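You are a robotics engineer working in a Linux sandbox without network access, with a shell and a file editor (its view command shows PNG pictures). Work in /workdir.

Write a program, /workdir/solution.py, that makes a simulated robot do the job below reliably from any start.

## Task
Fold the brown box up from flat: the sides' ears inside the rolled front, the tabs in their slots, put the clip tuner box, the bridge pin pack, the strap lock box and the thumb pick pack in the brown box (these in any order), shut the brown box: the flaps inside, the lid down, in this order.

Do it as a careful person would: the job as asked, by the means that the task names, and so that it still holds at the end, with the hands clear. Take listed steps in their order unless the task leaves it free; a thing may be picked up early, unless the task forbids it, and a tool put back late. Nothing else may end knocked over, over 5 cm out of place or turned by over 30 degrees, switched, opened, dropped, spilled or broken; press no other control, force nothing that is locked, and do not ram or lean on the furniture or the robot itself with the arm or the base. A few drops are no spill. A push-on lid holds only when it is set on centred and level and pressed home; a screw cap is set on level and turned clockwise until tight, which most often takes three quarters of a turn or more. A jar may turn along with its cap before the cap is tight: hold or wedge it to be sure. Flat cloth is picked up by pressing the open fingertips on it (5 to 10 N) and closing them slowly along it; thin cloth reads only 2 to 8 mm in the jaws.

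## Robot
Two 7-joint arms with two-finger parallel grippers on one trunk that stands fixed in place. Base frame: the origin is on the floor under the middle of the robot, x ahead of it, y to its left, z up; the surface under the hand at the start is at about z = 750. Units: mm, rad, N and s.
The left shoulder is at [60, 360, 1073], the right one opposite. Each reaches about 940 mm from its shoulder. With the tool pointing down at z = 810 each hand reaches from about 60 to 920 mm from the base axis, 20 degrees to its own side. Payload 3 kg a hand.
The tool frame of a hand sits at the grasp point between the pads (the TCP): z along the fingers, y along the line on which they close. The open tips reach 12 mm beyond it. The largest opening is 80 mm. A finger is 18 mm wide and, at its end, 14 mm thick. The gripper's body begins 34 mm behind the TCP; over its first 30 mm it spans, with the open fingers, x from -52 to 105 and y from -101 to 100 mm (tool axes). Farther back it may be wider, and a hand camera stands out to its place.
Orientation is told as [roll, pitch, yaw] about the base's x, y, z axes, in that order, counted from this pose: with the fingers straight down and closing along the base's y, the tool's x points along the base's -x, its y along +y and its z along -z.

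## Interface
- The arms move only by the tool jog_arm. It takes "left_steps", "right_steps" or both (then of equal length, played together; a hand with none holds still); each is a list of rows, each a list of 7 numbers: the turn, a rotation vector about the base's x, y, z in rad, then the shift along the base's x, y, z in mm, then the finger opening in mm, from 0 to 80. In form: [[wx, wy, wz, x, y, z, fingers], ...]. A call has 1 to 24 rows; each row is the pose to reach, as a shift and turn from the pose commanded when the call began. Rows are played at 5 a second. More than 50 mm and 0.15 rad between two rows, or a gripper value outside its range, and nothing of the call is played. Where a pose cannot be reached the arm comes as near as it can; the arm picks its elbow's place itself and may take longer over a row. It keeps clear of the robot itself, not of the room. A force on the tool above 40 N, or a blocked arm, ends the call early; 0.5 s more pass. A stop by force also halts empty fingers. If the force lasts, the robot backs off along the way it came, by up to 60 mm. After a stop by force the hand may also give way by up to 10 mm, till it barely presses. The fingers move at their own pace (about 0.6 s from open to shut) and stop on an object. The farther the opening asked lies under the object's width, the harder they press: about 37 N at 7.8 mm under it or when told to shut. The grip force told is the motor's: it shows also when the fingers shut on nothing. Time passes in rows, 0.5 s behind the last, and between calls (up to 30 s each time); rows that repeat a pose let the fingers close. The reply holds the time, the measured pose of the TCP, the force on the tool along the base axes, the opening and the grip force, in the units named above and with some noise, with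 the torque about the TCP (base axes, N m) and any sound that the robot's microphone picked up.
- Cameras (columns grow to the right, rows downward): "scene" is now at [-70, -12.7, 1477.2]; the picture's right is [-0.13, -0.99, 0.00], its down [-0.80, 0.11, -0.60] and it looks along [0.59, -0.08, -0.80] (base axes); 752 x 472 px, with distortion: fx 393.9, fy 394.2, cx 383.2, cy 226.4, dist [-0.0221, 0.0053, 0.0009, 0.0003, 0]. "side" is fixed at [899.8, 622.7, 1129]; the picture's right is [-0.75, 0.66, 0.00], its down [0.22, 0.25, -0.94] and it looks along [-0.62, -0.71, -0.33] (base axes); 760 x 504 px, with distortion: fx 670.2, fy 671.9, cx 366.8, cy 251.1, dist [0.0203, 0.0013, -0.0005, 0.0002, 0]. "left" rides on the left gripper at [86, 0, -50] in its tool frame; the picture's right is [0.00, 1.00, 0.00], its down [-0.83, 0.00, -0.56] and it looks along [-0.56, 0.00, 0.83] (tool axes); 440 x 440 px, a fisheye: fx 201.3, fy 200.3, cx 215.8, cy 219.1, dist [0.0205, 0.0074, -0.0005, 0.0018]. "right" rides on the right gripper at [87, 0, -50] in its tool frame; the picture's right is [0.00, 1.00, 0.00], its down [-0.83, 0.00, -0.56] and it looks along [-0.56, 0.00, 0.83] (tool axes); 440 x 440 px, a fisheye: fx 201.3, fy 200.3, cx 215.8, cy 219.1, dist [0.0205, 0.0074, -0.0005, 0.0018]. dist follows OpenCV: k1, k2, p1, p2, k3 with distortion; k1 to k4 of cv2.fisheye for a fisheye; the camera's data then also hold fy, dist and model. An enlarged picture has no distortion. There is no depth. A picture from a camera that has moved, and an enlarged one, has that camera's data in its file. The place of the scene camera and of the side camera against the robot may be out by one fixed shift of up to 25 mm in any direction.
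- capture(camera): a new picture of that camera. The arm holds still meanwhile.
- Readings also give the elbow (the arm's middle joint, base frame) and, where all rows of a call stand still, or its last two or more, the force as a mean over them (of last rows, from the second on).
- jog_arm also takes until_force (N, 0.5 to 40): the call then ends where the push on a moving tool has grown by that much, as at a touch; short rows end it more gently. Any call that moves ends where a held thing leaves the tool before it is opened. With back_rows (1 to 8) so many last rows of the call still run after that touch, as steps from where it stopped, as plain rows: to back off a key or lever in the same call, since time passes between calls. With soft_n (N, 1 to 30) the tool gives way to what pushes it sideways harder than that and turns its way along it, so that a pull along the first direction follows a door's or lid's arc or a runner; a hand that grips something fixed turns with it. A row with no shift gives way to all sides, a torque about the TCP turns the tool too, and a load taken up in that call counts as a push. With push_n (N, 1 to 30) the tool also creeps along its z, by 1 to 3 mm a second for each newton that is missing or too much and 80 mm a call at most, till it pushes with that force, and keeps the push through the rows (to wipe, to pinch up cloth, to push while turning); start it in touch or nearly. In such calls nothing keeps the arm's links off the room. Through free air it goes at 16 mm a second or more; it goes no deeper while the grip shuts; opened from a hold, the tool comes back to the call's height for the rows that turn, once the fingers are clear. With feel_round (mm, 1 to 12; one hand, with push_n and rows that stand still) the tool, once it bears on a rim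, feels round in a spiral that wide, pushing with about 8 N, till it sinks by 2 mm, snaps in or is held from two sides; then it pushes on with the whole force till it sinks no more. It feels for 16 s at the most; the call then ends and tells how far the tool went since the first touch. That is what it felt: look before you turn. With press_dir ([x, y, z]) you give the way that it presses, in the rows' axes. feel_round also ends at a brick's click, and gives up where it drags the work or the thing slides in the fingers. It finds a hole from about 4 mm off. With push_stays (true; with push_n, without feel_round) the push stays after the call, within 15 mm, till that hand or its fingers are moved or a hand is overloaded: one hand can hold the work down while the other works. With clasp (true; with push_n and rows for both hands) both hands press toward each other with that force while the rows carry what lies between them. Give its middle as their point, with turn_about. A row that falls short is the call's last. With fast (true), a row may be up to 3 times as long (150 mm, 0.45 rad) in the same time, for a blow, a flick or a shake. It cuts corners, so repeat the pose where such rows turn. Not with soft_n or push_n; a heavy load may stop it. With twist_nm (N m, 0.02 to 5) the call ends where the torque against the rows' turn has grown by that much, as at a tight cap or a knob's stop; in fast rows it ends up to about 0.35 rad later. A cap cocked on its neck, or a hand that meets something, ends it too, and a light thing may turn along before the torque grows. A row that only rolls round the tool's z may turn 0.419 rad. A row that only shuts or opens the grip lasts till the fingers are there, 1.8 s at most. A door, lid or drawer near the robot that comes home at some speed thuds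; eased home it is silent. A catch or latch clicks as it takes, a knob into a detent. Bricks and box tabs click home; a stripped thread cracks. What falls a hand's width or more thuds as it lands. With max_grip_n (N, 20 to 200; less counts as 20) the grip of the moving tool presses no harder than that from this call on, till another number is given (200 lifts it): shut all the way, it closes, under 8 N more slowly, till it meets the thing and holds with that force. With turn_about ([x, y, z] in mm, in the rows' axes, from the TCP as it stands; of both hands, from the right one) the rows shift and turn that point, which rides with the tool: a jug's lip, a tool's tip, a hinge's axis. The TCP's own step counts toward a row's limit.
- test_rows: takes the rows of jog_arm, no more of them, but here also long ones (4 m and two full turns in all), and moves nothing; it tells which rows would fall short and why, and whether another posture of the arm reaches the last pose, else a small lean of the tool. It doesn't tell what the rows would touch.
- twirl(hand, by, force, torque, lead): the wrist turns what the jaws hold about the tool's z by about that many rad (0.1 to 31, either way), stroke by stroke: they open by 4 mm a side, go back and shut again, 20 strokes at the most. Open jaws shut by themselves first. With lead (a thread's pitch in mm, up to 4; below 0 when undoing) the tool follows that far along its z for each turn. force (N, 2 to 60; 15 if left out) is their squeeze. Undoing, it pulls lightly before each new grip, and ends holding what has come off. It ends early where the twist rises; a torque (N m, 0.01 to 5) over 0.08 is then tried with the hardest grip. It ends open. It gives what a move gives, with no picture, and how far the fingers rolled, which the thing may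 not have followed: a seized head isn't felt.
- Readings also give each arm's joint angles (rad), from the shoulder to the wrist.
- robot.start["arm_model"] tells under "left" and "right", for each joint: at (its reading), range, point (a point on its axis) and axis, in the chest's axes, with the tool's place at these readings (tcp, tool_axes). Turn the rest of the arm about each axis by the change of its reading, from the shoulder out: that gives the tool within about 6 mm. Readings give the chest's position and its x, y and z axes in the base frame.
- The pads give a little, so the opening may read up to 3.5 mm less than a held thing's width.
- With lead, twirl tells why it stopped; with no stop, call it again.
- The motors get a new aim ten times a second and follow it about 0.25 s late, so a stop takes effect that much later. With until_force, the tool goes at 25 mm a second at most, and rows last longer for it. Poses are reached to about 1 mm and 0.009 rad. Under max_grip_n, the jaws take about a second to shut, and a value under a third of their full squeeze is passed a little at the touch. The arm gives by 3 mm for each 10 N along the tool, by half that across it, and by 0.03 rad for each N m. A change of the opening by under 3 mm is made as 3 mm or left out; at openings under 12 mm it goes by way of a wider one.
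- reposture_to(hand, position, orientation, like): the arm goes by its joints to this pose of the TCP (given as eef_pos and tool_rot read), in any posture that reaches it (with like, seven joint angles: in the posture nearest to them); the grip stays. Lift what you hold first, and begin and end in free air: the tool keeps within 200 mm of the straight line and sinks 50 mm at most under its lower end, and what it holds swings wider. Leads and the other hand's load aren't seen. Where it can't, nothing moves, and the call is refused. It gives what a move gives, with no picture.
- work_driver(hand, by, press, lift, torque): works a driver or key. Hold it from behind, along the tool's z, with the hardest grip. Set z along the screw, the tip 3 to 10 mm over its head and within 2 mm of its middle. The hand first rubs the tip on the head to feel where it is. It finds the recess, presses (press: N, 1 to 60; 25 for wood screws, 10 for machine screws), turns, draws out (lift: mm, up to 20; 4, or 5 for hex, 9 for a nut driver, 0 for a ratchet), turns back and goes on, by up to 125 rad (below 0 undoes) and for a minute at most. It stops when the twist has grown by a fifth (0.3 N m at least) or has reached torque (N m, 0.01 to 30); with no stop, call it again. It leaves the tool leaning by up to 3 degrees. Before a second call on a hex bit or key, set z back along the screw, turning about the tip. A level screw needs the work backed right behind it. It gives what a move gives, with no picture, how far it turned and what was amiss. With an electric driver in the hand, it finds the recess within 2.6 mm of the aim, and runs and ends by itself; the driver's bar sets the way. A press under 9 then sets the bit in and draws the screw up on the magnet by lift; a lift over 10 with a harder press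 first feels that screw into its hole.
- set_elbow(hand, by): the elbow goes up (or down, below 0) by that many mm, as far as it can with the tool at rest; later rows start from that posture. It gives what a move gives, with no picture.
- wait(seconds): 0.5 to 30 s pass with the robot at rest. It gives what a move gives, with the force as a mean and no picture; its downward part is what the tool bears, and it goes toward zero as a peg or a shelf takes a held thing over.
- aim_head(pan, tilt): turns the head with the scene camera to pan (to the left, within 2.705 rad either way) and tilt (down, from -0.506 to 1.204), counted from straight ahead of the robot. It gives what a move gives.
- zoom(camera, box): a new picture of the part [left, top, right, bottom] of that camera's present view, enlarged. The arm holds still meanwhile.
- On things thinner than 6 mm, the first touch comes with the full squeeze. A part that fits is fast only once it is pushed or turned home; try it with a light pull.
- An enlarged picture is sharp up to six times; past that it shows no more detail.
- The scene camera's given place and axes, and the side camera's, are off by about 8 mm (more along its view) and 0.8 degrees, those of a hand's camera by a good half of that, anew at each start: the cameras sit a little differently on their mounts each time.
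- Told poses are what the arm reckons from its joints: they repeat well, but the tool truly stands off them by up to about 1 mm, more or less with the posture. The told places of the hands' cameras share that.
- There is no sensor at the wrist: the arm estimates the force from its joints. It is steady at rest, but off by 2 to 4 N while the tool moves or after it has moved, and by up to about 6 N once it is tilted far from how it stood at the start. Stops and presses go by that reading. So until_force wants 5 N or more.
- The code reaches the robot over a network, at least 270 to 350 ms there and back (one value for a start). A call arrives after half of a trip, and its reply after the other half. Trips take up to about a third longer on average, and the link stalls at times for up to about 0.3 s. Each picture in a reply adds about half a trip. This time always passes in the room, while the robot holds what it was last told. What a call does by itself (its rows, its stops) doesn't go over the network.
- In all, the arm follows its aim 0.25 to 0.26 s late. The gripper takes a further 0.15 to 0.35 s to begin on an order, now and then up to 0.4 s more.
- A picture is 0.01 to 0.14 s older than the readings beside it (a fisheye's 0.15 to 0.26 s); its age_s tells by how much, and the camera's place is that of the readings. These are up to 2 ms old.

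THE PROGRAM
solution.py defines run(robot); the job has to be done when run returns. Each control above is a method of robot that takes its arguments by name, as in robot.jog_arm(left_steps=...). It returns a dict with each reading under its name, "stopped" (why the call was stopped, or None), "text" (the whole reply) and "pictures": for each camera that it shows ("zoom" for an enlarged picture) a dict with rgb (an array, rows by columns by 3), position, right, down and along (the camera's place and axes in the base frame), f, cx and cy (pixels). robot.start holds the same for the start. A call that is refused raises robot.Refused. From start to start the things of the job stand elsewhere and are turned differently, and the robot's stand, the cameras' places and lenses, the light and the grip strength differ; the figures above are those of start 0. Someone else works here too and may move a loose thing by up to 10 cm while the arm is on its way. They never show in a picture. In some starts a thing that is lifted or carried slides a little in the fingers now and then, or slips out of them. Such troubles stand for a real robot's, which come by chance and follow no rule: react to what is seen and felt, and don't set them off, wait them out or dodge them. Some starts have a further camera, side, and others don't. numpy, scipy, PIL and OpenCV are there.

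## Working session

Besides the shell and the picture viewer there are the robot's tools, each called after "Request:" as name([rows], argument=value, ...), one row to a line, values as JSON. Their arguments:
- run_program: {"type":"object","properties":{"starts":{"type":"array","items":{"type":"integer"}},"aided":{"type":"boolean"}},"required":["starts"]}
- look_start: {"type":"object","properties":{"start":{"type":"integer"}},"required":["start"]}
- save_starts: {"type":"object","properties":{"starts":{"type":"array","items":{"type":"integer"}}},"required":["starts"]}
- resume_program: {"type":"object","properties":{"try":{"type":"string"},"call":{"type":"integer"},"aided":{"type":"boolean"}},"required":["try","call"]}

Start 0 reads:
time_s: 0.0
left_eef_pos: [655.3, 137.5, 1059.3]
left_tool_rot: [0.0, 0.0, 0.0]
left_ft_force: [0.0, 0.0, 0.0]
left_wrist_torque: [0.0, 0.0, 0.0]
left_width: 80.0
left_grasp_force: 0.0
left_joint angles: [0.241, 0.276, 0.131, 1.737, -0.038, 1.131, 0.382]
left_elbow: [216.8, 310.0, 1355.1]
right_eef_pos: [539.6, -408.9, 982.1]
right_tool_rot: [0.0, 0.0, 0.0]
right_ft_force: [0.0, 0.0, 0.0]
right_wrist_torque: [0.0, 0.0, 0.0]
right_width: 80.0
right_grasp_force: 0.2
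right_joint angles: [-0.12, -0.073, 0.019, 2.405, 0.002, 0.81, -0.103]
right_elbow: [119.0, -366.0, 1394.1]
chest position: [0.0, -0.0, 1073.0]
chest axes: [[1.0, -0.0002, 0.0], [0.0002, 1.0, 0.0], [0.0, 0.0, 1.0]]
head pan, tilt: [-0.134, 0.932]
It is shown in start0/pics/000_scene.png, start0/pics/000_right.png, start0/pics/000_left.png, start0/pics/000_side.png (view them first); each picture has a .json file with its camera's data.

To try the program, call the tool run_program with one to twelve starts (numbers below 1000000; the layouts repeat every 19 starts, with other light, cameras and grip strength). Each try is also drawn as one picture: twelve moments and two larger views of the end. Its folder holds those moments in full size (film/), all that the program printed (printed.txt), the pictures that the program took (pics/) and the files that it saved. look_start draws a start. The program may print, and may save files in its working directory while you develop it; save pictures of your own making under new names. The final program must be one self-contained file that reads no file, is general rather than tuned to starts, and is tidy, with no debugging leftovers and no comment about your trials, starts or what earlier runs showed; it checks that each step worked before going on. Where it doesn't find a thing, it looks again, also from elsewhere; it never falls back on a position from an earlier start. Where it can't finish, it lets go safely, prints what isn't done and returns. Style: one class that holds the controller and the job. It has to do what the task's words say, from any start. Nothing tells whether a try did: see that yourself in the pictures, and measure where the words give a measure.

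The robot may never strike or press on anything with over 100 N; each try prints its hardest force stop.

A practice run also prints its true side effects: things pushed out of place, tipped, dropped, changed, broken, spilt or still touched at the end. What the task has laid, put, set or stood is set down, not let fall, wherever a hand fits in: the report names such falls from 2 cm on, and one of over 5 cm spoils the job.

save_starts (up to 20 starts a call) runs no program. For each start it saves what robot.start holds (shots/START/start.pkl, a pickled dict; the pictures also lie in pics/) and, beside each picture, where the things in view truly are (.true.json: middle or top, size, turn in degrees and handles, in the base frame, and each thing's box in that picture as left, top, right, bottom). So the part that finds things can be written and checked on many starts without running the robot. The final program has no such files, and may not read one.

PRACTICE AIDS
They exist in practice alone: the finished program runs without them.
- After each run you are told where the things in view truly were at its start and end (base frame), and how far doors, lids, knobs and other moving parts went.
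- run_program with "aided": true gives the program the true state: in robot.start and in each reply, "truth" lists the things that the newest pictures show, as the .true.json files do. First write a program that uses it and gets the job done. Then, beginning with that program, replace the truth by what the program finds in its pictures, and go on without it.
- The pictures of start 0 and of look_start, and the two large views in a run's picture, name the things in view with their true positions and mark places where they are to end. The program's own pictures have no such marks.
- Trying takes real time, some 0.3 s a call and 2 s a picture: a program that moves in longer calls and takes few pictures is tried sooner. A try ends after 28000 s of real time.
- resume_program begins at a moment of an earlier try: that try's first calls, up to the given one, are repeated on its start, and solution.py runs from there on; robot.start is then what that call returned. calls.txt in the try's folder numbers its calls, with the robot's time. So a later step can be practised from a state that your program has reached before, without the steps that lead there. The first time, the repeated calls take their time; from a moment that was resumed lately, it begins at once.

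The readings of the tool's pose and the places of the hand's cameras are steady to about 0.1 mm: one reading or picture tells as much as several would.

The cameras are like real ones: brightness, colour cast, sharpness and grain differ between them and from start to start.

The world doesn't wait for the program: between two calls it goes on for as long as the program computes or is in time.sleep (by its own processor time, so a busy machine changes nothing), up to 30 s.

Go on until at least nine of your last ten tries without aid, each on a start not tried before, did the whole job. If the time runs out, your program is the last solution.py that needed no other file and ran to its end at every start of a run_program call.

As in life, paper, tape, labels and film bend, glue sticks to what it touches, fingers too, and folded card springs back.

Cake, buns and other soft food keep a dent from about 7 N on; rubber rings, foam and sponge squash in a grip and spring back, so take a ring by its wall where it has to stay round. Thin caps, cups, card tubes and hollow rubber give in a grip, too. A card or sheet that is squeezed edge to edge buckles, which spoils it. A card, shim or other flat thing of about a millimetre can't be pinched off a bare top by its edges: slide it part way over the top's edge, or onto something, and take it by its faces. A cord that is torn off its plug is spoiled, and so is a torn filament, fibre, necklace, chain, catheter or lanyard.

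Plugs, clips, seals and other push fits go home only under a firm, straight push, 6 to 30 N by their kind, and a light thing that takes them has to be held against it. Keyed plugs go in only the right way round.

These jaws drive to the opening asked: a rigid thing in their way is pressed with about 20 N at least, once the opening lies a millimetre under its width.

```bash
cd /workdir; ls -laR . | head -50; cat start0/pics/*.json; nproc; free -g; python3 -V
```

```text
.:
total 16
drwxr-xr-x  4 agent agent 4096 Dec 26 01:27 .
drwxr-xr-x 22 root  root  4096 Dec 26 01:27 ..
drwxr-xr-x  2 agent agent 4096 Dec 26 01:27 pics
drwxr-xr-x  3 agent agent 4096 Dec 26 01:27 start0

./pics:
total 8
drwxr-xr-x 2 agent agent 4096 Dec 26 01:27 .
drwxr-xr-x 4 agent agent 4096 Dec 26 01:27 ..

./start0:
total 12
drwxr-xr-x 3 agent agent 4096 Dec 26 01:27 .
drwxr-xr-x 4 agent agent 4096 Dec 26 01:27 ..
drwxr-xr-x 2 agent agent 4096 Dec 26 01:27 pics

./start0/pics:
total 1576
drwxr-xr-x 2 agent agent   4096 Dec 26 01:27 .
drwxr-xr-x 3 agent agent   4096 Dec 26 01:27 ..
-rw-r--r-- 1 agent agent    266 Jan  1  1970 000_left.json
-rw-r--r-- 1 agent agent 277507 Jan  1  1970 000_left.png
-rw-r--r-- 1 agent agent    270 Jan  1  1970 000_right.json
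-rw-r--r-- 1 agent agent 241992 Jan  1  1970 000_right.png
-rw-r--r-- 1 agent agent    273 Jan  1  1970 000_scene.json
-rw-r--r-- 1 agent agent 528716 Jan  1  1970 000_scene.png
-rw-r--r-- 1 agent agent    274 Jan  1  1970 000_side.json
-rw-r--r-- 1 agent agent 528814 Jan  1  1970 000_side.png
{"position": [568.2, 137.6, 1110.3], "right": [-0.0006, 1.0, 0.0001], "down": [0.8265, 0.0005, 0.563], "along": [0.563, 0.0004, -0.8265], "f": 201.3, "cx": 215.8, "cy": 219.1, "fy": 200.3, "dist": [0.0205, 0.0074, -0.0005, 0.0018], "model": "fisheye", "age_s": 0.23}{"position": [453.0, -408.9, 1032.0], "right": [-0.0011, 1.0, 0.0001], "down": [0.8265, 0.0008, 0.5629], "along": [0.5629, 0.0007, -0.8265], "f": 201.3, "cx": 215.8, "cy": 219.1, "fy": 200.3, "dist": [0.0205, 0.0074, -0.0005, 0.0018], "model": "fisheye", "age_s": 0.225}{"position": [-70.0, -12.7, 1477.2], "right": [-0.1339, -0.991, 0.0], "down": [-0.7955, 0.1075, -0.5964], "along": [0.591, -0.0799, -0.8027], "f": 393.9, "cx": 383.2, "cy": 226.4, "fy": 394.2, "dist": [-0.0221, 0.0053, 0.0009, 0.0003, 0], "model": "radial", "age_s": 0.075}{"position": [899.8, 622.7, 1129.0], "right": [-0.7538, 0.6571, 0.0], "down": [0.2154, 0.2471, -0.9447], "along": [-0.6208, -0.7121, -0.3279], "f": 670.2, "cx": 366.8, "cy": 251.1, "fy": 671.9, "dist": [0.0203, 0.0013, -0.0005, 0.0002, 0], "model": "radial", "age_s": 0.094}2
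               total        used        free      shared  buff/cache   available
Mem:               3           0           3           0           0           3
Swap:              0           0           0
Python 3.13.15
```

View /workdir/start0/pics/000_scene.png

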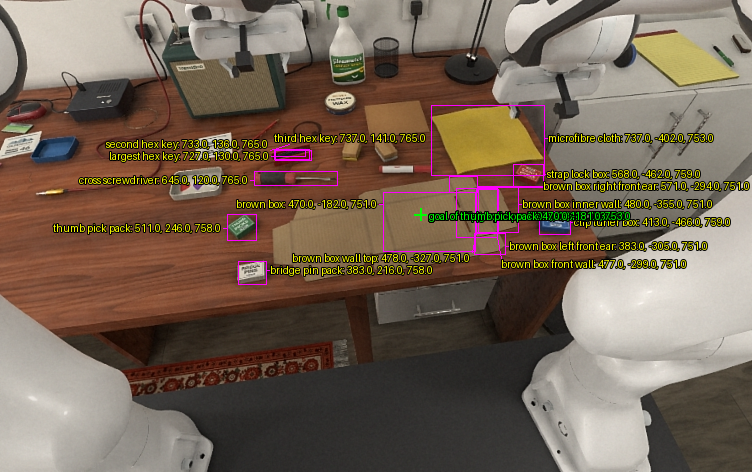

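View /workdir/start0/pics/000_right.png

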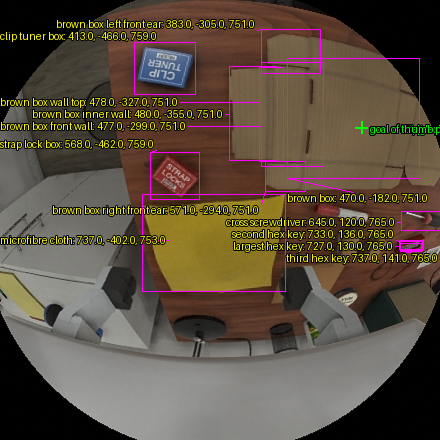

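View /workdir/start0/pics/000_left.png

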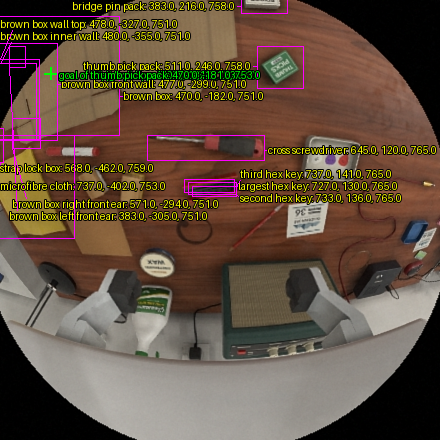

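View /workdir/start0/pics/000_side.png

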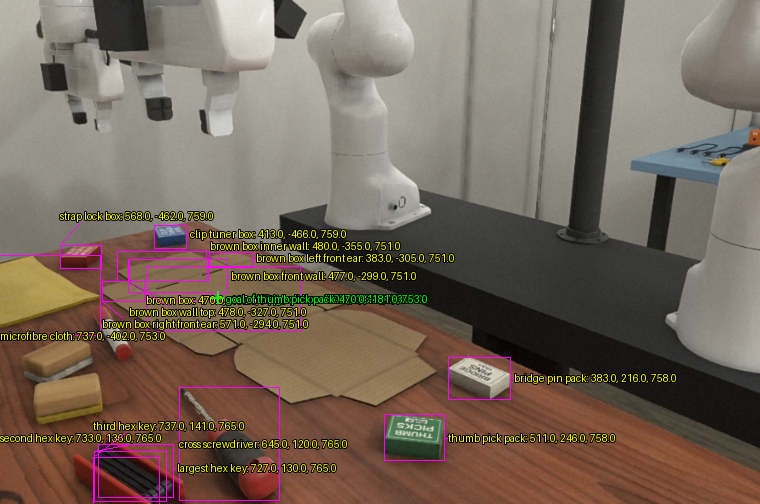

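Request:
save_starts(starts=[0,1,2,3,4,5,6,7,8,9,10,11,12,13,14,15,16,17,18])

```text
shots/0: start.pkl, pics/000_scene.true.json, pics/000_right.true.json, pics/000_left.true.json, pics/000_side.true.json
shots/1: start.pkl, pics/000_scene.true.json, pics/000_right.true.json, pics/000_left.true.json, pics/000_side.true.json
shots/2: start.pkl, pics/000_scene.true.json, pics/000_right.true.json, pics/000_left.true.json, pics/000_side.true.json
shots/3: start.pkl, pics/000_scene.true.json, pics/000_right.true.json, pics/000_left.true.json, pics/000_side.true.json
shots/4: start.pkl, pics/000_scene.true.json, pics/000_right.true.json, pics/000_left.true.json, pics/000_side.true.json
shots/5: start.pkl, pics/000_scene.true.json, pics/000_right.true.json, pics/000_left.true.json, pics/000_side.true.json
shots/6: start.pkl, pics/000_scene.true.json, pics/000_right.true.json, pics/000_left.true.json, pics/000_side.true.json
shots/7: start.pkl, pics/000_scene.true.json, pics/000_right.true.json, pics/000_left.true.json, pics/000_side.true.json
shots/8: start.pkl, pics/000_scene.true.json, pics/000_right.true.json, pics/000_left.true.json, pics/000_side.true.json
shots/9: start.pkl, pics/000_scene.true.json, pics/000_right.true.json, pics/000_left.true.json, pics/000_side.true.json
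shots/10: start.pkl, pics/000_scene.true.json, pics/000_right.true.json, pics/000_left.true.json, pics/000_side.true.json
shots/11: start.pkl, pics/000_scene.true.json, pics/000_right.true.json, pics/000_left.true.json, pics/000_side.true.json
shots/12: start.pkl, pics/000_scene.true.json, pics/000_right.true.json, pics/000_left.true.json, pics/000_side.true.json
shots/13: start.pkl, pics/000_scene.true.json, pics/000_right.true.json, pics/000_left.true.json, pics/000_side.true.json
shots/14: start.pkl, pics/000_scene.true.json, pics/000_right.true.json, pics/000_left.true.json, pics/000_side.true.json
shots/15: start.pkl, pics/000_scene.true.json, pics/000_right.true.json, pics/000_left.true.json, pics/000_side.true.json
shots/16: start.pkl, pics/000_scene.true.json, pics/000_right.true.json, pics/000_left.true.json, pics/000_side.true.json
shots/17: start.pkl, pics/000_scene.true.json, pics/000_right.true.json, pics/000_left.true.json, pics/000_side.true.json
shots/18: start.pkl, pics/000_scene.true.json, pics/000_right.true.json, pics/000_left.true.json, pics/000_side.true.json
```

```bash
cd /workdir; ls -R shots/0; cat shots/0/pics/000_scene.true.json; echo; cat shots/0/pics/000_right.true.json; python3 -c "
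import pickle
s=pickle.load(open('shots/0/start.pkl','rb'))
for k,v in s.items():
    if k=='pictures':
        for c,p in v.items(): print(c,{a:(b.shape if hasattr(b,'shape') and b.ndim==3 else b) for a,b in p.items()})
    else: print(k,v)
"; pip list 2>/dev/null
```

```text
shots/0:
pics
start.pkl

shots/0/pics:
000_left.json
000_left.png
000_left.true.json
000_right.json
000_right.png
000_right.true.json
000_scene.json
000_scene.png
000_scene.true.json
000_side.json
000_side.png
000_side.true.json
{"time_s": 0.0, "things": [{"name": "brown box", "centre": [470.0, -182.0, 751.0], "size": [138.0, 183.0, 3.0], "yaw": 3.0, "tilt": 0, "foot_top_z": [750.0, 753.0], "box": [383, 192, 475, 251]}, {"name": "clip tuner box", "centre": [413.0, -466.0, 759.0], "size": [62.0, 45.0, 18.0], "yaw": -106.0, "tilt": 0, "foot_top_z": [750.0, 768.0], "box": [539, 211, 570, 234]}, {"name": "brown box inside", "top": [470.0, -181.0, 753.0], "size": [111.0, 146.0], "yaw": 3.0}, {"name": "bridge pin pack", "centre": [383.0, 216.0, 758.0], "size": [55.0, 36.0, 16.0], "yaw": -86.0, "tilt": 0, "foot_top_z": [750.0, 766.0], "box": [238, 261, 266, 284]}, {"name": "strap lock box", "centre": [568.0, -462.0, 759.0], "size": [56.0, 42.0, 18.0], "yaw": 48.0, "tilt": 0, "foot_top_z": [750.0, 768.0], "box": [513, 164, 543, 187]}, {"name": "thumb pick pack", "centre": [511.0, 246.0, 758.0], "size": [50.0, 40.0, 17.0], "yaw": -52.0, "tilt": 0, "foot_top_z": [750.0, 767.0], "box": [227, 214, 256, 240]}, {"name": "brown box inner wall", "centre": [480.0, -355.0, 751.0], "handles": [[481.0, -372.0, 751.0]], "moves": "turns", "axis": [-1.0, -0.06, 0.0], "pivot": [479.0, -330.0, 751.0], "now": 0.0, "shut_open": [90.0, 0.0], "box": [478, 187, 518, 232]}, {"name": "brown box wall top", "centre": [478.0, -327.0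, 751.0], "moves": "turns", "axis": [-1.0, -0.06, 0.0], "pivot": [478.0, -324.0, 751.0], "now": -0.0, "shut_open": [90.0, 0.0], "box": [476, 189, 498, 232]}, {"name": "brown box right front ear", "centre": [571.0, -294.0, 751.0], "handles": [[568.0, -317.0, 751.0]], "moves": "turns", "axis": [-1.0, -0.06, 0.0], "pivot": [570.0, -265.0, 751.0], "now": -0.0, "shut_open": [90.0, 0.0], "box": [449, 176, 477, 192]}, {"name": "brown box front wall", "centre": [477.0, -299.0, 751.0], "moves": "turns", "axis": [-1.0, -0.06, 0.0], "pivot": [475.0, -274.0, 751.0], "now": -0.0, "shut_open": [90.0, 0.0], "box": [456, 188, 497, 237]}, {"name": "cross screwdriver", "centre": [645.0, 120.0, 765.0], "size": [204.0, 34.0, 31.0], "yaw": -97.0, "tilt": 0, "foot_top_z": [750.0, 781.0], "handles": [[652.0, 176.0, 765.0]], "box": [254, 171, 337, 185]}, {"name": "brown box left front ear", "centre": [383.0, -305.0, 751.0], "handles": [[394.0, -327.0, 751.0]], "moves": "turns", "axis": [-1.0, -0.06, 0.0], "pivot": [381.0, -276.0, 751.0], "now": -0.0, "shut_open": [90.0, 0.0], "box": [474, 233, 505, 254]}, {"name": "largest hex key", "centre": [727.0, 130.0, 765.0], "handles": [[736.0, 86.0, 765.0]], "moves": "turns", "axis": [-0.98, -0.21, 0.0], "pivot": [718.0, 168.0, 765.0], "now": -0.0, "shut_open": [0.0, 180.0], "box": [275, 150, 311, 160]}, {"name": "microfibre cloth", "centre": [737.0, -402.0, 753.0], "corners": [[864.0, -509.0, 753.0], [843.0, -271.0, 753.0], [602.0, -290.0, 753.0], [623.0, -528.0, 754.0]], "top_z": 755.0, "own_corners": [[602.0, -290.0, 753.0], [623.0, -528.0, 754.0], [864.0, -509.0, 753.0], [843.0, -271.0, 753.0]], "lies_open": 1.0, "box": [431, 105, 544, 175]}, {"name": "second hex key", "centre": [733.0, 136.0, 765.0], "handles": [[742.0, 93.0, 765.0]], "moves": "turns",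 "axis": [-0.98, -0.21, 0.0], "pivot": [725.0, 170.0, 765.0], "now": -0.0, "shut_open": [0.0, 180.0], "box": [274, 149, 309, 159]}, {"name": "third hex key", "centre": [737.0, 141.0, 765.0], "handles": [[746.0, 101.0, 765.0]], "moves": "turns", "axis": [-0.98, -0.21, 0.0], "pivot": [731.0, 171.0, 765.0], "now": -0.0, "shut_open": [0.0, 180.0], "box": [274, 149, 305, 156]}]}
{"time_s": 0.0, "things": [{"name": "brown box", "centre": [470.0, -182.0, 751.0], "size": [138.0, 183.0, 3.0], "yaw": 3.0, "tilt": 0, "foot_top_z": [750.0, 753.0], "box": [287, 58, 419, 178]}, {"name": "clip tuner box", "centre": [413.0, -466.0, 759.0], "size": [62.0, 45.0, 18.0], "yaw": -106.0, "tilt": 0, "foot_top_z": [750.0, 768.0], "box": [134, 42, 195, 94]}, {"name": "brown box inside", "top": [470.0, -181.0, 753.0], "size": [111.0, 146.0], "yaw": 3.0}, {"name": "bridge pin pack", "centre": [383.0, 216.0, 758.0], "size": [55.0, 36.0, 16.0], "yaw": -86.0, "tilt": 0, "foot_top_z": [750.0, 766.0]}, {"name": "strap lock box", "centre": [568.0, -462.0, 759.0], "size": [56.0, 42.0, 18.0], "yaw": 48.0, "tilt": 0, "foot_top_z": [750.0, 768.0], "box": [150, 152, 199, 199]}, {"name": "thumb pick pack", "centre": [511.0, 246.0, 758.0], "size": [50.0, 40.0, 17.0], "yaw": -52.0, "tilt": 0, "foot_top_z": [750.0, 767.0]}, {"name": "brown box inner wall", "centre": [480.0, -355.0, 751.0], "handles": [[481.0, -372.0, 751.0]], "moves": "turns", "axis": [-1.0, -0.06, 0.0], "pivot": [479.0, -330.0, 751.0], "now": 0.0, "shut_open": [90.0, 0.0], "box": [229, 66, 277, 160]}, {"name": "brown box wall top", "centre": [478.0, -327.0, 751.0], "moves": "turns", "axis": [-1.0, -0.06, 0.0], "pivot": [478.0, -324.0, 751.0], "now": -0.0, "shut_open": [90.0, 0.0], "box": [259, 67, 283, 161]}, {"name": "brown box right front ear",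 "centre": [571.0, -294.0, 751.0], "handles": [[568.0, -317.0, 751.0]], "moves": "turns", "axis": [-1.0, -0.06, 0.0], "pivot": [570.0, -265.0, 751.0], "now": -0.0, "shut_open": [90.0, 0.0], "box": [265, 161, 305, 191]}, {"name": "brown box front wall", "centre": [477.0, -299.0, 751.0], "moves": "turns", "axis": [-1.0, -0.06, 0.0], "pivot": [475.0, -274.0, 751.0], "now": -0.0, "shut_open": [90.0, 0.0], "box": [261, 62, 323, 166]}, {"name": "cross screwdriver", "centre": [645.0, 120.0, 765.0], "size": [204.0, 34.0, 31.0], "yaw": -97.0, "tilt": 0, "foot_top_z": [750.0, 781.0], "handles": [[652.0, 176.0, 765.0]], "box": [401, 211, 444, 230]}, {"name": "brown box left front ear", "centre": [383.0, -305.0, 751.0], "handles": [[394.0, -327.0, 751.0]], "moves": "turns", "axis": [-1.0, -0.06, 0.0], "pivot": [381.0, -276.0, 751.0], "now": -0.0, "shut_open": [90.0, 0.0], "box": [261, 29, 320, 73]}, {"name": "largest hex key", "centre": [727.0, 130.0, 765.0], "handles": [[736.0, 86.0, 765.0]], "moves": "turns", "axis": [-0.98, -0.21, 0.0], "pivot": [718.0, 168.0, 765.0], "now": -0.0, "shut_open": [0.0, 180.0], "box": [399, 240, 423, 249]}, {"name": "microfibre cloth", "centre": [737.0, -402.0, 753.0], "corners": [[864.0, -509.0, 753.0], [843.0, -271.0, 753.0], [602.0, -290.0, 753.0], [623.0, -528.0, 754.0]], "top_z": 755.0, "own_corners": [[602.0, -290.0, 753.0], [623.0, -528.0, 754.0], [864.0, -509.0, 753.0], [843.0, -271.0, 753.0]], "lies_open": 1.0, "box": [142, 194, 285, 291]}, {"name": "second hex key", "centre": [733.0, 136.0, 765.0], "handles": [[742.0, 93.0, 765.0]], "moves": "turns", "axis": [-0.98, -0.21, 0.0], "pivot": [725.0, 170.0, 765.0], "now": -0.0, "shut_open": [0.0, 180.0], "box": [400, 241, 422, 250]}, {"name": "third hex key", "centre": [737.0, 141.0, 765.0], "handles":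 [[746.0, 101.0, 765.0]], "moves": "turns", "axis": [-0.98, -0.21, 0.0], "pivot": [731.0, 171.0, 765.0], "now": -0.0, "shut_open": [0.0, 180.0], "box": [400, 243, 421, 251]}]}stopped None
text time_s: 0.0
left_eef_pos: [655.3, 137.5, 1059.3]
left_tool_rot: [0.0, 0.0, 0.0]
left_ft_force: [0.0, 0.0, 0.0]
left_wrist_torque: [0.0, 0.0, 0.0]
left_width: 80.0
left_grasp_force: 0.0
left_joint angles: [0.241, 0.276, 0.131, 1.737, -0.038, 1.131, 0.382]
left_elbow: [216.8, 310.0, 1355.1]
right_eef_pos: [539.6, -408.9, 982.1]
right_tool_rot: [0.0, 0.0, 0.0]
right_ft_force: [0.0, 0.0, 0.0]
right_wrist_torque: [0.0, 0.0, 0.0]
right_width: 80.0
right_grasp_force: 0.2
right_joint angles: [-0.12, -0.073, 0.019, 2.405, 0.002, 0.81, -0.103]
right_elbow: [119.0, -366.0, 1394.1]
chest position: [0.0, -0.0, 1073.0]
chest axes: [[1.0, -0.0002, 0.0], [0.0002, 1.0, 0.0], [0.0, 0.0, 1.0]]
head pan, tilt: [-0.134, 0.932]
time_s 0.0
left_eef_pos [655.3, 137.5, 1059.3]
left_tool_rot [0.0, 0.0, 0.0]
left_ft_force [0.0, 0.0, 0.0]
left_wrist_torque [0.0, 0.0, 0.0]
left_width 80.0
left_grasp_force 0.0
left_joint angles [0.241, 0.276, 0.131, 1.737, -0.038, 1.131, 0.382]
left_elbow [216.8, 310.0, 1355.1]
right_eef_pos [539.6, -408.9, 982.1]
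right_tool_rot [0.0, 0.0, 0.0]
right_ft_force [0.0, 0.0, 0.0]
right_wrist_torque [0.0, 0.0, 0.0]
right_width 80.0
right_grasp_force 0.2
right_joint angles [-0.12, -0.073, 0.019, 2.405, 0.002, 0.81, -0.103]
right_elbow [119.0, -366.0, 1394.1]
chest position [0.0, -0.0, 1073.0]
chest axes [[1.0, -0.0002, 0.0], [0.0002, 1.0, 0.0], [0.0, 0.0, 1.0]]
head pan, tilt [-0.134, 0.932]
scene {'position': array([ -70. ,  -12.7, 1477.2]), 'right': array([-0.1339, -0.991 ,  0.    ]), 'down': array([-0.7955,  0.1075, -0.5964]), 'along': array([ 0.591 , -0.0799, -0.8027]), 'f': 393.9, 'cx': 383.2, 'cy': 226.4, 'fy': 394.2, 'dist': array([-0.0221,  0.0053,  0.0009,  0.0003,  0.    ]), 'model': 'radial', 'age_s': 0.075, 'rgb': (472, 752, 3)}
right {'position': array([ 453. , -408.9, 1032. ]), 'right': array([-1.1e-03,  1.0e+00,  1.0e-04]), 'down': array([8.265e-01, 8.000e-04, 5.629e-01]), 'along': array([ 5.629e-01,  7.000e-04, -8.265e-01]), 'f': 201.3, 'cx': 215.8, 'cy': 219.1, 'fy': 200.3, 'dist': array([ 0.0205,  0.0074, -0.0005,  0.0018]), 'model': 'fisheye', 'age_s': 0.225, 'rgb': (440, 440, 3)}
left {'position': array([ 568.2,  137.6, 1110.3]), 'right': array([-6.e-04,  1.e+00,  1.e-04]), 'down': array([8.265e-01, 5.000e-04, 5.630e-01]), 'along': array([ 5.630e-01,  4.000e-04, -8.265e-01]), 'f': 201.3, 'cx': 215.8, 'cy': 219.1, 'fy': 200.3, 'dist': array([ 0.0205,  0.0074, -0.0005,  0.0018]), 'model': 'fisheye', 'age_s': 0.23, 'rgb': (440, 440, 3)}
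side {'position': array([ 899.8,  622.7, 1129. ]), 'right': array([-0.7538,  0.6571,  0.    ]), 'down': array([ 0.2154,  0.2471, -0.9447]), 'along': array([-0.6208, -0.7121, -0.3279]), 'f': 670.2, 'cx': 366.8, 'cy': 251.1, 'fy': 671.9, 'dist': array([ 0.0203,  0.0013, -0.0005,  0.0002,  0.    ]), 'model': 'radial', 'age_s': 0.094, 'rgb': (504, 760, 3)}
arm_model {'left': {'at': [0.24086, 0.27541, 0.1302, 1.73678, -0.03892, 1.13167, 0.3824], 'range': [[-2.86234, 2.86234], [-1.72788, 1.72788], [-2.86234, 2.86234], [0.10472, 3.03687], [-2.86234, 2.86234], [-0.57596, 3.12414], [-3.64774, 2.07694]], 'point': [[60.0, 360.0, 0.0], [60.0, 360.0, 0.0], [143.4, 339.5, 304.1], [217.3, 310.3, 281.9], [573.5, 170.4, 193.4], [573.5, 170.4, 193.4], [655.1, 137.5, 86.4]], 'axis': [[0.0, 0.0, -1.0], [0.2385, 0.9712, 0.0], [-0.264, 0.0648, -0.9623], [0.3579, 0.9331, -0.0353], [-0.8398, 0.3381, 0.4248], [0.3735, 0.9277, -0.0001], [-0.0002, 0.0002, 1.0]], 'slides': [False, False, False, False, False, False, False], 'tcp': [655.2, 137.5, -13.6], 'tool_axes': [[-1.0, 0.0003, -0.0002], [0.0003, 1.0, -0.0002], [0.0002, -0.0002, -1.0]]}, 'right': {'at': [-0.12095, -0.0733, 0.0199, 2.40471, 0.00192, 0.80983, -0.10263], 'range': [[-2.86234, 2.86234], [-1.72788, 1.72788], [-2.86234, 2.86234], [0.10472, 3.03687], [-2.86234, 2.86234], [-0.57596, 3.12414], [-3.64774, 2.07694]], 'point': [[60.0, -360.0, 0.0], [60.0, -360.0, 0.0], [37.0, -357.2, 315.2], [118.9, -365.5, 321.2], [452.2, -399.6, 116.2], [452.2, -399.6, 116.2], [539.8, -408.6, 9.2]], 'axis': [[0.0, 0.0, 1.0], [0.1207, 0.9927, 0.0], [-0.0727, 0.0088, 0.9973], [0.1009, 0.9949, -0.0015], [0.7206, -0.0741, -0.6894], [0.1022, 0.9948, -0.0001], [0.0003, -0.0001, -1.0]], 'slides': [False, False, False, False, False, False, False], 'tcp': [539.8, -408.6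, -90.8], 'tool_axes': [[-1.0, -0.0002, -0.0003], [-0.0002, 1.0, -0.0001], [0.0003, -0.0001, -1.0]]}}
```

```bash
cd /workdir; cat > /tmp/l.py <<'E'
import json,glob,pickle
for s in range(19):
    T={}
    for f in glob.glob(f'shots/{s}/pics/*.true.json'):
        for t in json.load(open(f))['things']: T[t['name']]=t
    st=pickle.load(open(f'shots/{s}/start.pkl','rb'))
    print('---',s,st['left_eef_pos'],st['right_eef_pos'],st['chest position'],st['head pan, tilt'],list(st['pictures']))
    for n,t in T.items():
        if n in('brown box','clip tuner box','bridge pin pack','strap lock box','thumb pick pack','brown box inside'): print('  ',n,t.get('centre',t.get('top')),t['size'],t['yaw'])
    print('  ',[n for n in T if 'brown' in n], [n for n in T if 'brown' not in n])
E
python3 /tmp/l.py
```

```text
--- 0 [655.3, 137.5, 1059.3] [539.6, -408.9, 982.1] [0.0, -0.0, 1073.0] [-0.134, 0.932] ['scene', 'right', 'left', 'side']
   brown box [470.0, -182.0, 751.0] [138.0, 183.0, 3.0] 3.0
   clip tuner box [413.0, -466.0, 759.0] [62.0, 45.0, 18.0] -106.0
   brown box inside [470.0, -181.0, 753.0] [111.0, 146.0] 3.0
   bridge pin pack [383.0, 216.0, 758.0] [55.0, 36.0, 16.0] -86.0
   strap lock box [568.0, -462.0, 759.0] [56.0, 42.0, 18.0] 48.0
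   thumb pick pack [511.0, 246.0, 758.0] [50.0, 40.0, 17.0] -52.0
   ['brown box', 'brown box inside', 'brown box inner wall', 'brown box wall top', 'brown box right front ear', 'brown box front wall', 'brown box left front ear'] ['clip tuner box', 'bridge pin pack', 'strap lock box', 'thumb pick pack', 'cross screwdriver', 'largest hex key', 'microfibre cloth', 'second hex key', 'third hex key']
--- 1 [486.8, 222.0, 1036.0] [450.9, -257.8, 1082.6] [0.2, -0.2, 1073.0] [-0.007, 0.881] ['scene', 'right', 'left', 'side']
   brown box [479.0, -80.0, 751.0] [138.0, 183.0, 3.0] -3.0
   clip tuner box [502.0, -350.0, 759.0] [62.0, 45.0, 18.0] -58.0
   brown box inside [479.0, -78.0, 753.0] [111.0, 146.0] -3.0
   bridge pin pack [468.0, 353.0, 758.0] [55.0, 36.0, 16.0] -96.0
   strap lock box [630.0, -351.0, 759.0] [56.0, 42.0, 18.0] -79.0
   thumb pick pack [622.0, 331.0, 758.0] [50.0, 40.0, 17.0] -98.0
   ['brown box', 'brown box inside', 'brown box lid flap', 'brown box lid', 'brown box left lid wing', 'brown box right lid wing', 'brown box inner wall', 'brown box wall top', 'brown box front wall', 'brown box back wall', 'brown box left front ear'] ['clip tuner box', 'bridge pin pack', 'strap lock box', 'thumb pick pack', 'cross screwdriver']
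--- 2 [527.4, 167.3, 1062.9] [536.2, -241.0, 1009.0] [-0.0, 0.0, 1072.9] [-0.079, 0.927] ['scene', 'right', 'left', 'side']
   brown box [486.0, -74.0, 751.0] [138.0, 183.0, 3.0] -16.0
   clip tuner box [390.0, -339.0, 759.0] [62.0, 45.0, 18.0] -106.0
   brown box inside [486.0, -72.0, 753.0] [111.0, 146.0] -16.0
   bridge pin pack [518.0, 341.0, 758.0] [55.0, 36.0, 16.0] -59.0
   strap lock box [580.0, -267.0, 759.0] [56.0, 42.0, 18.0] -88.0
   thumb pick pack [374.0, 267.0, 758.0] [50.0, 40.0, 17.0] -127.0
   ['brown box', 'brown box inside', 'brown box right front ear', 'brown box wall top', 'brown box inner wall', 'brown box front wall', 'brown box right side', 'brown box lid', 'brown box left lid wing', 'brown box left front ear', 'brown box lid flap'] ['clip tuner box', 'bridge pin pack', 'strap lock box', 'thumb pick pack', 'microfibre cloth']
--- 3 [534.4, 216.2, 1089.7] [499.1, -320.3, 1022.3] [0.0, -0.1, 1073.1] [-0.065, 0.932] ['scene', 'right', 'left', 'side']
   brown box [463.0, -100.0, 751.0] [138.0, 183.0, 3.0] 7.0
   clip tuner box [407.0, -337.0, 759.0] [62.0, 45.0, 18.0] 97.0
   brown box inside [463.0, -99.0, 753.0] [111.0, 146.0] 7.0
   bridge pin pack [366.0, 343.0, 758.0] [55.0, 36.0, 16.0] -100.0
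   strap lock box [547.0, -382.0, 759.0] [56.0, 42.0, 18.0] -87.0
   thumb pick pack [468.0, 337.0, 758.0] [50.0, 40.0, 17.0] -64.0
   ['brown box', 'brown box inside', 'brown box inner wall', 'brown box wall top', 'brown box front wall', 'brown box right front ear', 'brown box left front ear', 'brown box right lid wing', 'brown box lid flap', 'brown box right side'] ['clip tuner box', 'bridge pin pack', 'strap lock box', 'thumb pick pack', 'cross screwdriver', 'microfibre cloth']
--- 4 [480.2, 70.6, 1045.0] [494.1, -318.6, 1087.1] [-0.1, 0.1, 1072.9] [-0.045, 0.981] ['scene', 'right', 'left', 'side']
   brown box [405.0, -122.0, 751.0] [138.0, 183.0, 3.0] -8.0
   clip tuner box [350.0, -391.0, 759.0] [62.0, 45.0, 18.0] -67.0
   brown box inside [405.0, -121.0, 753.0] [111.0, 146.0] -8.0
   bridge pin pack [314.0, 287.0, 758.0] [55.0, 36.0, 16.0] -81.0
   strap lock box [472.0, -397.0, 759.0] [56.0, 42.0, 18.0] -11.0
   thumb pick pack [420.0, 306.0, 758.0] [50.0, 40.0, 17.0] -63.0
   ['brown box', 'brown box inside', 'brown box right lid wing', 'brown box lid', 'brown box right back ear', 'brown box back wall', 'brown box left lid wing', 'brown box lid flap', 'brown box left back ear', 'brown box right front ear'] ['clip tuner box', 'bridge pin pack', 'strap lock box', 'thumb pick pack', 'cross screwdriver', 'felt polishing block']
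--- 5 [443.7, 298.0, 1084.4] [584.2, -114.6, 1054.9] [-0.1, -0.1, 1072.9] [0.079, 1.026] ['scene', 'right', 'left', 'side']
   brown box [330.0, 4.0, 751.0] [138.0, 183.0, 3.0] -17.0
   clip tuner box [317.0, -297.0, 759.0] [62.0, 45.0, 18.0] -78.0
   brown box inside [330.0, 6.0, 753.0] [111.0, 146.0] -17.0
   bridge pin pack [290.0, 462.0, 758.0] [55.0, 36.0, 16.0] -162.0
   strap lock box [409.0, -273.0, 759.0] [56.0, 42.0, 18.0] -159.0
   thumb pick pack [458.0, 434.0, 758.0] [50.0, 40.0, 17.0] -90.0
   ['brown box', 'brown box inside', 'brown box lid flap', 'brown box lid', 'brown box right lid wing', 'brown box right side', 'brown box left lid wing', 'brown box right front ear'] ['clip tuner box', 'bridge pin pack', 'strap lock box', 'thumb pick pack', 'microfibre cloth', 'marker pen', 'cross screwdriver', 'felt oiling block']
--- 6 [522.1, 283.9, 1030.2] [523.8, -228.1, 1042.0] [0.1, -0.0, 1073.0] [0.019, 0.883] ['scene', 'right', 'left', 'side']
   brown box [448.0, -22.0, 751.0] [138.0, 183.0, 3.0] 26.0
   clip tuner box [370.0, -266.0, 759.0] [62.0, 45.0, 18.0] -83.0
   brown box inside [447.0, -20.0, 753.0] [111.0, 146.0] 26.0
   bridge pin pack [451.0, 413.0, 758.0] [55.0, 36.0, 16.0] -79.0
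   strap lock box [536.0, -332.0, 759.0] [56.0, 42.0, 18.0] -94.0
   thumb pick pack [565.0, 379.0, 758.0] [50.0, 40.0, 17.0] 85.0
   ['brown box', 'brown box inside', 'brown box inner wall', 'brown box wall top', 'brown box right lid wing', 'brown box front wall', 'brown box left front ear', 'brown box right back ear', 'brown box right front ear'] ['clip tuner box', 'bridge pin pack', 'strap lock box', 'thumb pick pack', 'cross screwdriver', 'largest hex key', 'second hex key']
--- 7 [640.4, 227.7, 1035.2] [605.6, -250.8, 1015.6] [0.1, 0.1, 1073.2] [0.162, 0.981] ['scene', 'right', 'left', 'side']
   brown box [380.0, -32.0, 751.0] [138.0, 183.0, 3.0] 13.0
   clip tuner box [329.0, -283.0, 759.0] [62.0, 45.0, 18.0] -60.0
   brown box inside [380.0, -30.0, 753.0] [111.0, 146.0] 13.0
   bridge pin pack [331.0, 388.0, 758.0] [55.0, 36.0, 16.0] 23.0
   strap lock box [520.0, -325.0, 759.0] [56.0, 42.0, 18.0] -98.0
   thumb pick pack [502.0, 308.0, 758.0] [50.0, 40.0, 17.0] -118.0
   ['brown box', 'brown box inside', 'brown box right front ear', 'brown box inner wall'] ['clip tuner box', 'bridge pin pack', 'strap lock box', 'thumb pick pack', 'microfibre cloth', 'largest hex key', 'second hex key', 'third hex key', 'cross screwdriver', 'smallest hex key', 'folding hex key set', 'felt polishing block']
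--- 8 [518.2, 146.1, 1016.9] [450.6, -384.5, 1091.5] [-0.1, 0.1, 1072.9] [-0.138, 0.895] ['scene', 'right', 'left', 'side']
   brown box [485.0, -165.0, 751.0] [138.0, 183.0, 3.0] 6.0
   clip tuner box [469.0, -442.0, 759.0] [62.0, 45.0, 18.0] -82.0
   brown box inside [485.0, -163.0, 753.0] [111.0, 146.0] 6.0
   bridge pin pack [438.0, 317.0, 758.0] [55.0, 36.0, 16.0] 7.0
   strap lock box [546.0, -430.0, 759.0] [56.0, 42.0, 18.0] -75.0
   thumb pick pack [619.0, 248.0, 758.0] [50.0, 40.0, 17.0] -78.0
   ['brown box', 'brown box inside', 'brown box lid flap', 'brown box right lid wing', 'brown box lid', 'brown box left lid wing', 'brown box right back ear', 'brown box back wall', 'brown box inner wall', 'brown box wall top', 'brown box left front ear'] ['clip tuner box', 'bridge pin pack', 'strap lock box', 'thumb pick pack', 'cross screwdriver']
--- 9 [567.1, 242.8, 984.8] [600.2, -271.2, 1020.2] [-0.1, -0.0, 1073.1] [-0.005, 0.806] ['scene', 'right', 'left', 'side']
   brown box [602.0, -53.0, 751.0] [138.0, 183.0, 3.0] -11.0
   clip tuner box [561.0, -379.0, 759.0] [62.0, 45.0, 18.0] -51.0
   brown box inside [602.0, -51.0, 753.0] [111.0, 146.0] -11.0
   bridge pin pack [575.0, 362.0, 758.0] [55.0, 36.0, 16.0] -77.0
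   strap lock box [705.0, -387.0, 759.0] [56.0, 42.0, 18.0] 65.0
   thumb pick pack [694.0, 354.0, 758.0] [50.0, 40.0, 17.0] -164.0
   ['brown box', 'brown box inside', 'brown box left lid wing', 'brown box lid flap', 'brown box lid', 'brown box inner wall', 'brown box wall top', 'brown box left back ear', 'brown box front wall', 'brown box right front ear', 'brown box right lid wing', 'brown box back wall'] ['clip tuner box', 'bridge pin pack', 'strap lock box', 'thumb pick pack']
--- 10 [607.5, 232.3, 997.3] [596.5, -310.0, 1070.1] [0.0, 0.1, 1073.1] [0.07, 1.026] ['scene', 'right', 'left', 'side']
   brown box [371.0, -71.0, 751.0] [138.0, 183.0, 3.0] 18.0
   clip tuner box [270.0, -312.0, 759.0] [62.0, 45.0, 18.0] -87.0
   brown box inside [370.0, -70.0, 753.0] [111.0, 146.0] 18.0
   bridge pin pack [370.0, 397.0, 758.0] [55.0, 36.0, 16.0] -150.0
   strap lock box [412.0, -322.0, 759.0] [56.0, 42.0, 18.0] -11.0
   thumb pick pack [420.0, 295.0, 758.0] [50.0, 40.0, 17.0] -64.0
   ['brown box', 'brown box inside'] ['clip tuner box', 'bridge pin pack', 'strap lock box', 'thumb pick pack', 'largest hex key', 'second hex key', 'third hex key', 'smallest hex key', 'folding hex key set', 'cross screwdriver', 'felt polishing block', 'felt oiling block', 'pencil', 'microfibre cloth']
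--- 11 [533.1, 156.0, 1063.3] [502.1, -312.0, 1032.3] [0.1, -0.0, 1073.0] [0.026, 0.965] ['scene', 'right', 'left', 'side']
   brown box [483.0, -132.0, 751.0] [138.0, 183.0, 3.0] -11.0
   clip tuner box [414.0, -395.0, 759.0] [62.0, 45.0, 18.0] -79.0
   brown box inside [483.0, -130.0, 753.0] [111.0, 146.0] -11.0
   bridge pin pack [387.0, 321.0, 758.0] [55.0, 36.0, 16.0] -129.0
   strap lock box [546.0, -351.0, 759.0] [56.0, 42.0, 18.0] -97.0
   thumb pick pack [489.0, 282.0, 758.0] [50.0, 40.0, 17.0] -132.0
   ['brown box', 'brown box inside', 'brown box inner wall', 'brown box wall top', 'brown box right front ear', 'brown box front wall', 'brown box lid flap', 'brown box lid', 'brown box left front ear', 'brown box left lid wing', 'brown box right lid wing'] ['clip tuner box', 'bridge pin pack', 'strap lock box', 'thumb pick pack', 'cross screwdriver']
--- 12 [516.5, 176.7, 1037.2] [610.5, -310.0, 1038.6] [0.0, 0.1, 1072.8] [0.007, 0.977] ['scene', 'right', 'left', 'side']
   brown box [420.0, -62.0, 751.0] [138.0, 183.0, 3.0] 22.0
   clip tuner box [366.0, -329.0, 759.0] [62.0, 45.0, 18.0] -98.0
   brown box inside [419.0, -61.0, 753.0] [111.0, 146.0] 22.0
   bridge pin pack [402.0, 389.0, 758.0] [55.0, 36.0, 16.0] -78.0
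   strap lock box [443.0, -328.0, 759.0] [56.0, 42.0, 18.0] -145.0
   thumb pick pack [488.0, 381.0, 758.0] [50.0, 40.0, 17.0] 160.0
   ['brown box', 'brown box inside', 'brown box right lid wing', 'brown box right back ear', 'brown box inner wall', 'brown box wall top', 'brown box lid'] ['clip tuner box', 'bridge pin pack', 'strap lock box', 'thumb pick pack', 'microfibre cloth', 'cross screwdriver', 'felt polishing block', 'largest hex key', 'second hex key']
--- 13 [468.5, 254.9, 1065.5] [551.8, -180.4, 1071.7] [-0.1, 0.1, 1073.0] [0.073, 0.932] ['scene', 'right', 'left', 'side']
   brown box [484.0, -3.0, 751.0] [138.0, 183.0, 3.0] -16.0
   clip tuner box [422.0, -279.0, 759.0] [62.0, 45.0, 18.0] -117.0
   brown box inside [484.0, -1.0, 753.0] [111.0, 146.0] -16.0
   bridge pin pack [376.0, 395.0, 758.0] [55.0, 36.0, 16.0] -102.0
   strap lock box [545.0, -337.0, 759.0] [56.0, 42.0, 18.0] -34.0
   thumb pick pack [379.0, 243.0, 758.0] [50.0, 40.0, 17.0] -132.0
   ['brown box', 'brown box inside', 'brown box left lid wing', 'brown box right front ear', 'brown box lid', 'brown box lid flap', 'brown box left back ear', 'brown box wall top', 'brown box inner wall', 'brown box front wall', 'brown box back wall'] ['clip tuner box', 'bridge pin pack', 'strap lock box', 'thumb pick pack', 'cross screwdriver']
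--- 14 [619.6, 111.3, 993.3] [519.1, -388.3, 1058.5] [-0.1, -0.0, 1072.9] [-0.178, 0.946] ['scene', 'right', 'left', 'side']
   brown box [407.0, -157.0, 751.0] [138.0, 183.0, 3.0] 22.0
   clip tuner box [381.0, -415.0, 759.0] [62.0, 45.0, 18.0] -102.0
   brown box inside [407.0, -155.0, 753.0] [111.0, 146.0] 22.0
   bridge pin pack [408.0, 244.0, 758.0] [55.0, 36.0, 16.0] -83.0
   strap lock box [508.0, -412.0, 759.0] [56.0, 42.0, 18.0] -11.0
   thumb pick pack [488.0, 210.0, 758.0] [50.0, 40.0, 17.0] -82.0
   ['brown box', 'brown box inside', 'brown box inner wall', 'brown box right back ear'] ['clip tuner box', 'bridge pin pack', 'strap lock box', 'thumb pick pack', 'cross screwdriver', 'largest hex key', 'second hex key', 'third hex key', 'folding hex key set', 'smallest hex key', 'felt polishing block', 'felt oiling block']
--- 15 [619.9, 222.2, 1047.0] [486.1, -230.9, 1070.9] [-0.0, -0.0, 1072.9] [0.065, 0.904] ['scene', 'right', 'left', 'side']
   brown box [527.0, -47.0, 751.0] [138.0, 183.0, 3.0] 13.0
   clip tuner box [432.0, -263.0, 759.0] [62.0, 45.0, 18.0] -83.0
   brown box inside [527.0, -46.0, 753.0] [111.0, 146.0] 13.0
   bridge pin pack [434.0, 388.0, 758.0] [55.0, 36.0, 16.0] 17.0
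   strap lock box [591.0, -343.0, 759.0] [56.0, 42.0, 18.0] -127.0
   thumb pick pack [574.0, 342.0, 758.0] [50.0, 40.0, 17.0] -75.0
   ['brown box', 'brown box inside', 'brown box right lid wing', 'brown box left front ear', 'brown box right back ear', 'brown box inner wall', 'brown box wall top', 'brown box lid', 'brown box front wall'] ['clip tuner box', 'bridge pin pack', 'strap lock box', 'thumb pick pack', 'cross screwdriver', 'largest hex key', 'second hex key']
--- 16 [550.5, 173.5, 1059.8] [533.9, -225.0, 1029.4] [-0.2, -0.1, 1073.0] [-0.073, 0.887] ['scene', 'right', 'left', 'side']
   brown box [571.0, -3.0, 751.0] [138.0, 183.0, 3.0] -35.0
   clip tuner box [318.0, -154.0, 759.0] [62.0, 45.0, 18.0] -103.0
   brown box inside [572.0, -2.0, 753.0] [111.0, 146.0] -35.0
   bridge pin pack [843.0, 287.0, 758.0] [55.0, 36.0, 16.0] 110.0
   strap lock box [451.0, -298.0, 759.0] [56.0, 42.0, 18.0] -110.0
   thumb pick pack [867.0, 168.0, 758.0] [50.0, 40.0, 17.0] -116.0
   ['brown box', 'brown box inside', 'brown box right front ear', 'brown box inner wall', 'brown box wall top', 'brown box front wall', 'brown box left back ear', 'brown box left lid wing', 'brown box back wall', 'brown box left side', 'brown box lid'] ['clip tuner box', 'bridge pin pack', 'strap lock box', 'thumb pick pack', 'microfibre cloth']
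--- 17 [469.0, 335.2, 1066.5] [653.4, -101.4, 1083.4] [-0.0, -0.1, 1073.0] [0.113, 1.019] ['scene', 'right', 'left', 'side']
   brown box [345.0, 21.0, 751.0] [138.0, 183.0, 3.0] -21.0
   clip tuner box [332.0, -248.0, 759.0] [62.0, 45.0, 18.0] 35.0
   brown box inside [346.0, 23.0, 753.0] [111.0, 146.0] -21.0
   bridge pin pack [295.0, 448.0, 758.0] [55.0, 36.0, 16.0] -106.0
   strap lock box [445.0, -291.0, 759.0] [56.0, 42.0, 18.0] -102.0
   thumb pick pack [387.0, 395.0, 758.0] [50.0, 40.0, 17.0] -130.0
   ['brown box', 'brown box inside', 'brown box lid flap', 'brown box lid', 'brown box right lid wing', 'brown box left lid wing'] ['clip tuner box', 'bridge pin pack', 'strap lock box', 'thumb pick pack', 'cross screwdriver', 'largest hex key', 'second hex key', 'third hex key', 'microfibre cloth', 'smallest hex key']
--- 18 [573.2, 43.8, 1052.9] [465.2, -468.7, 1046.7] [-0.2, 0.0, 1073.1] [-0.232, 0.941] ['scene', 'right', 'left', 'side']
   brown box [390.0, -227.0, 751.0] [138.0, 183.0, 3.0] -6.0
   clip tuner box [344.0, -484.0, 759.0] [62.0, 45.0, 18.0] -90.0
   brown box inside [391.0, -225.0, 753.0] [111.0, 146.0] -6.0
   bridge pin pack [355.0, 253.0, 758.0] [55.0, 36.0, 16.0] -90.0
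   strap lock box [512.0, -483.0, 759.0] [56.0, 42.0, 18.0] -106.0
   thumb pick pack [509.0, 228.0, 758.0] [50.0, 40.0, 17.0] -118.0
   ['brown box', 'brown box inside', 'brown box right lid wing', 'brown box inner wall', 'brown box right front ear', 'brown box wall top'] ['clip tuner box', 'bridge pin pack', 'strap lock box', 'thumb pick pack', 'cross screwdriver', 'largest hex key', 'felt polishing block', 'second hex key', 'third hex key', 'folding hex key set']
```

```bash
cd /workdir; cat > /tmp/m.py <<'E'
import pickle,numpy as np,cv2
ims=[]
for s in range(19):
    st=pickle.load(open(f'shots/{s}/start.pkl','rb'))
    im=st['pictures']['scene']['rgb'][:,:,::-1].copy()
    print(im.shape)
    im=cv2.resize(im,(752,472))
    cv2.putText(im,str(s),(10,30),0,1,(0,255,255),2)
    ims.append(im)
ims.append(ims[0]*0)
for k in range(0,20,4):
    cv2.imwrite(f'/tmp/m{k//4}.png',np.vstack([np.hstack(ims[k:k+2]),np.hstack(ims[k+2:k+4])]))
E
python3 /tmp/m.py; python3 -c "import cv2,scipy,numpy;print(cv2.__version__,scipy.__version__,numpy.__version__)"; python3 -c "import mujoco"; python3 -c "import matplotlib"
```

```text
(472, 752, 3)
(472, 752, 3)
(472, 752, 3)
(472, 752, 3)
(472, 752, 3)
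(472, 752, 3)
(472, 752, 3)
(472, 752, 3)
(472, 752, 3)
(472, 752, 3)
(472, 752, 3)
(472, 752, 3)
(472, 752, 3)
(472, 752, 3)
(472, 752, 3)
(472, 752, 3)
(472, 752, 3)
(472, 752, 3)
(472, 752, 3)
4.12.0 1.16.1 2.3.5Traceback (most recent call last):
  File "<string>", line 1, in <module>
    import matplotlib
ModuleNotFoundError: No module named 'matplotlib'
```

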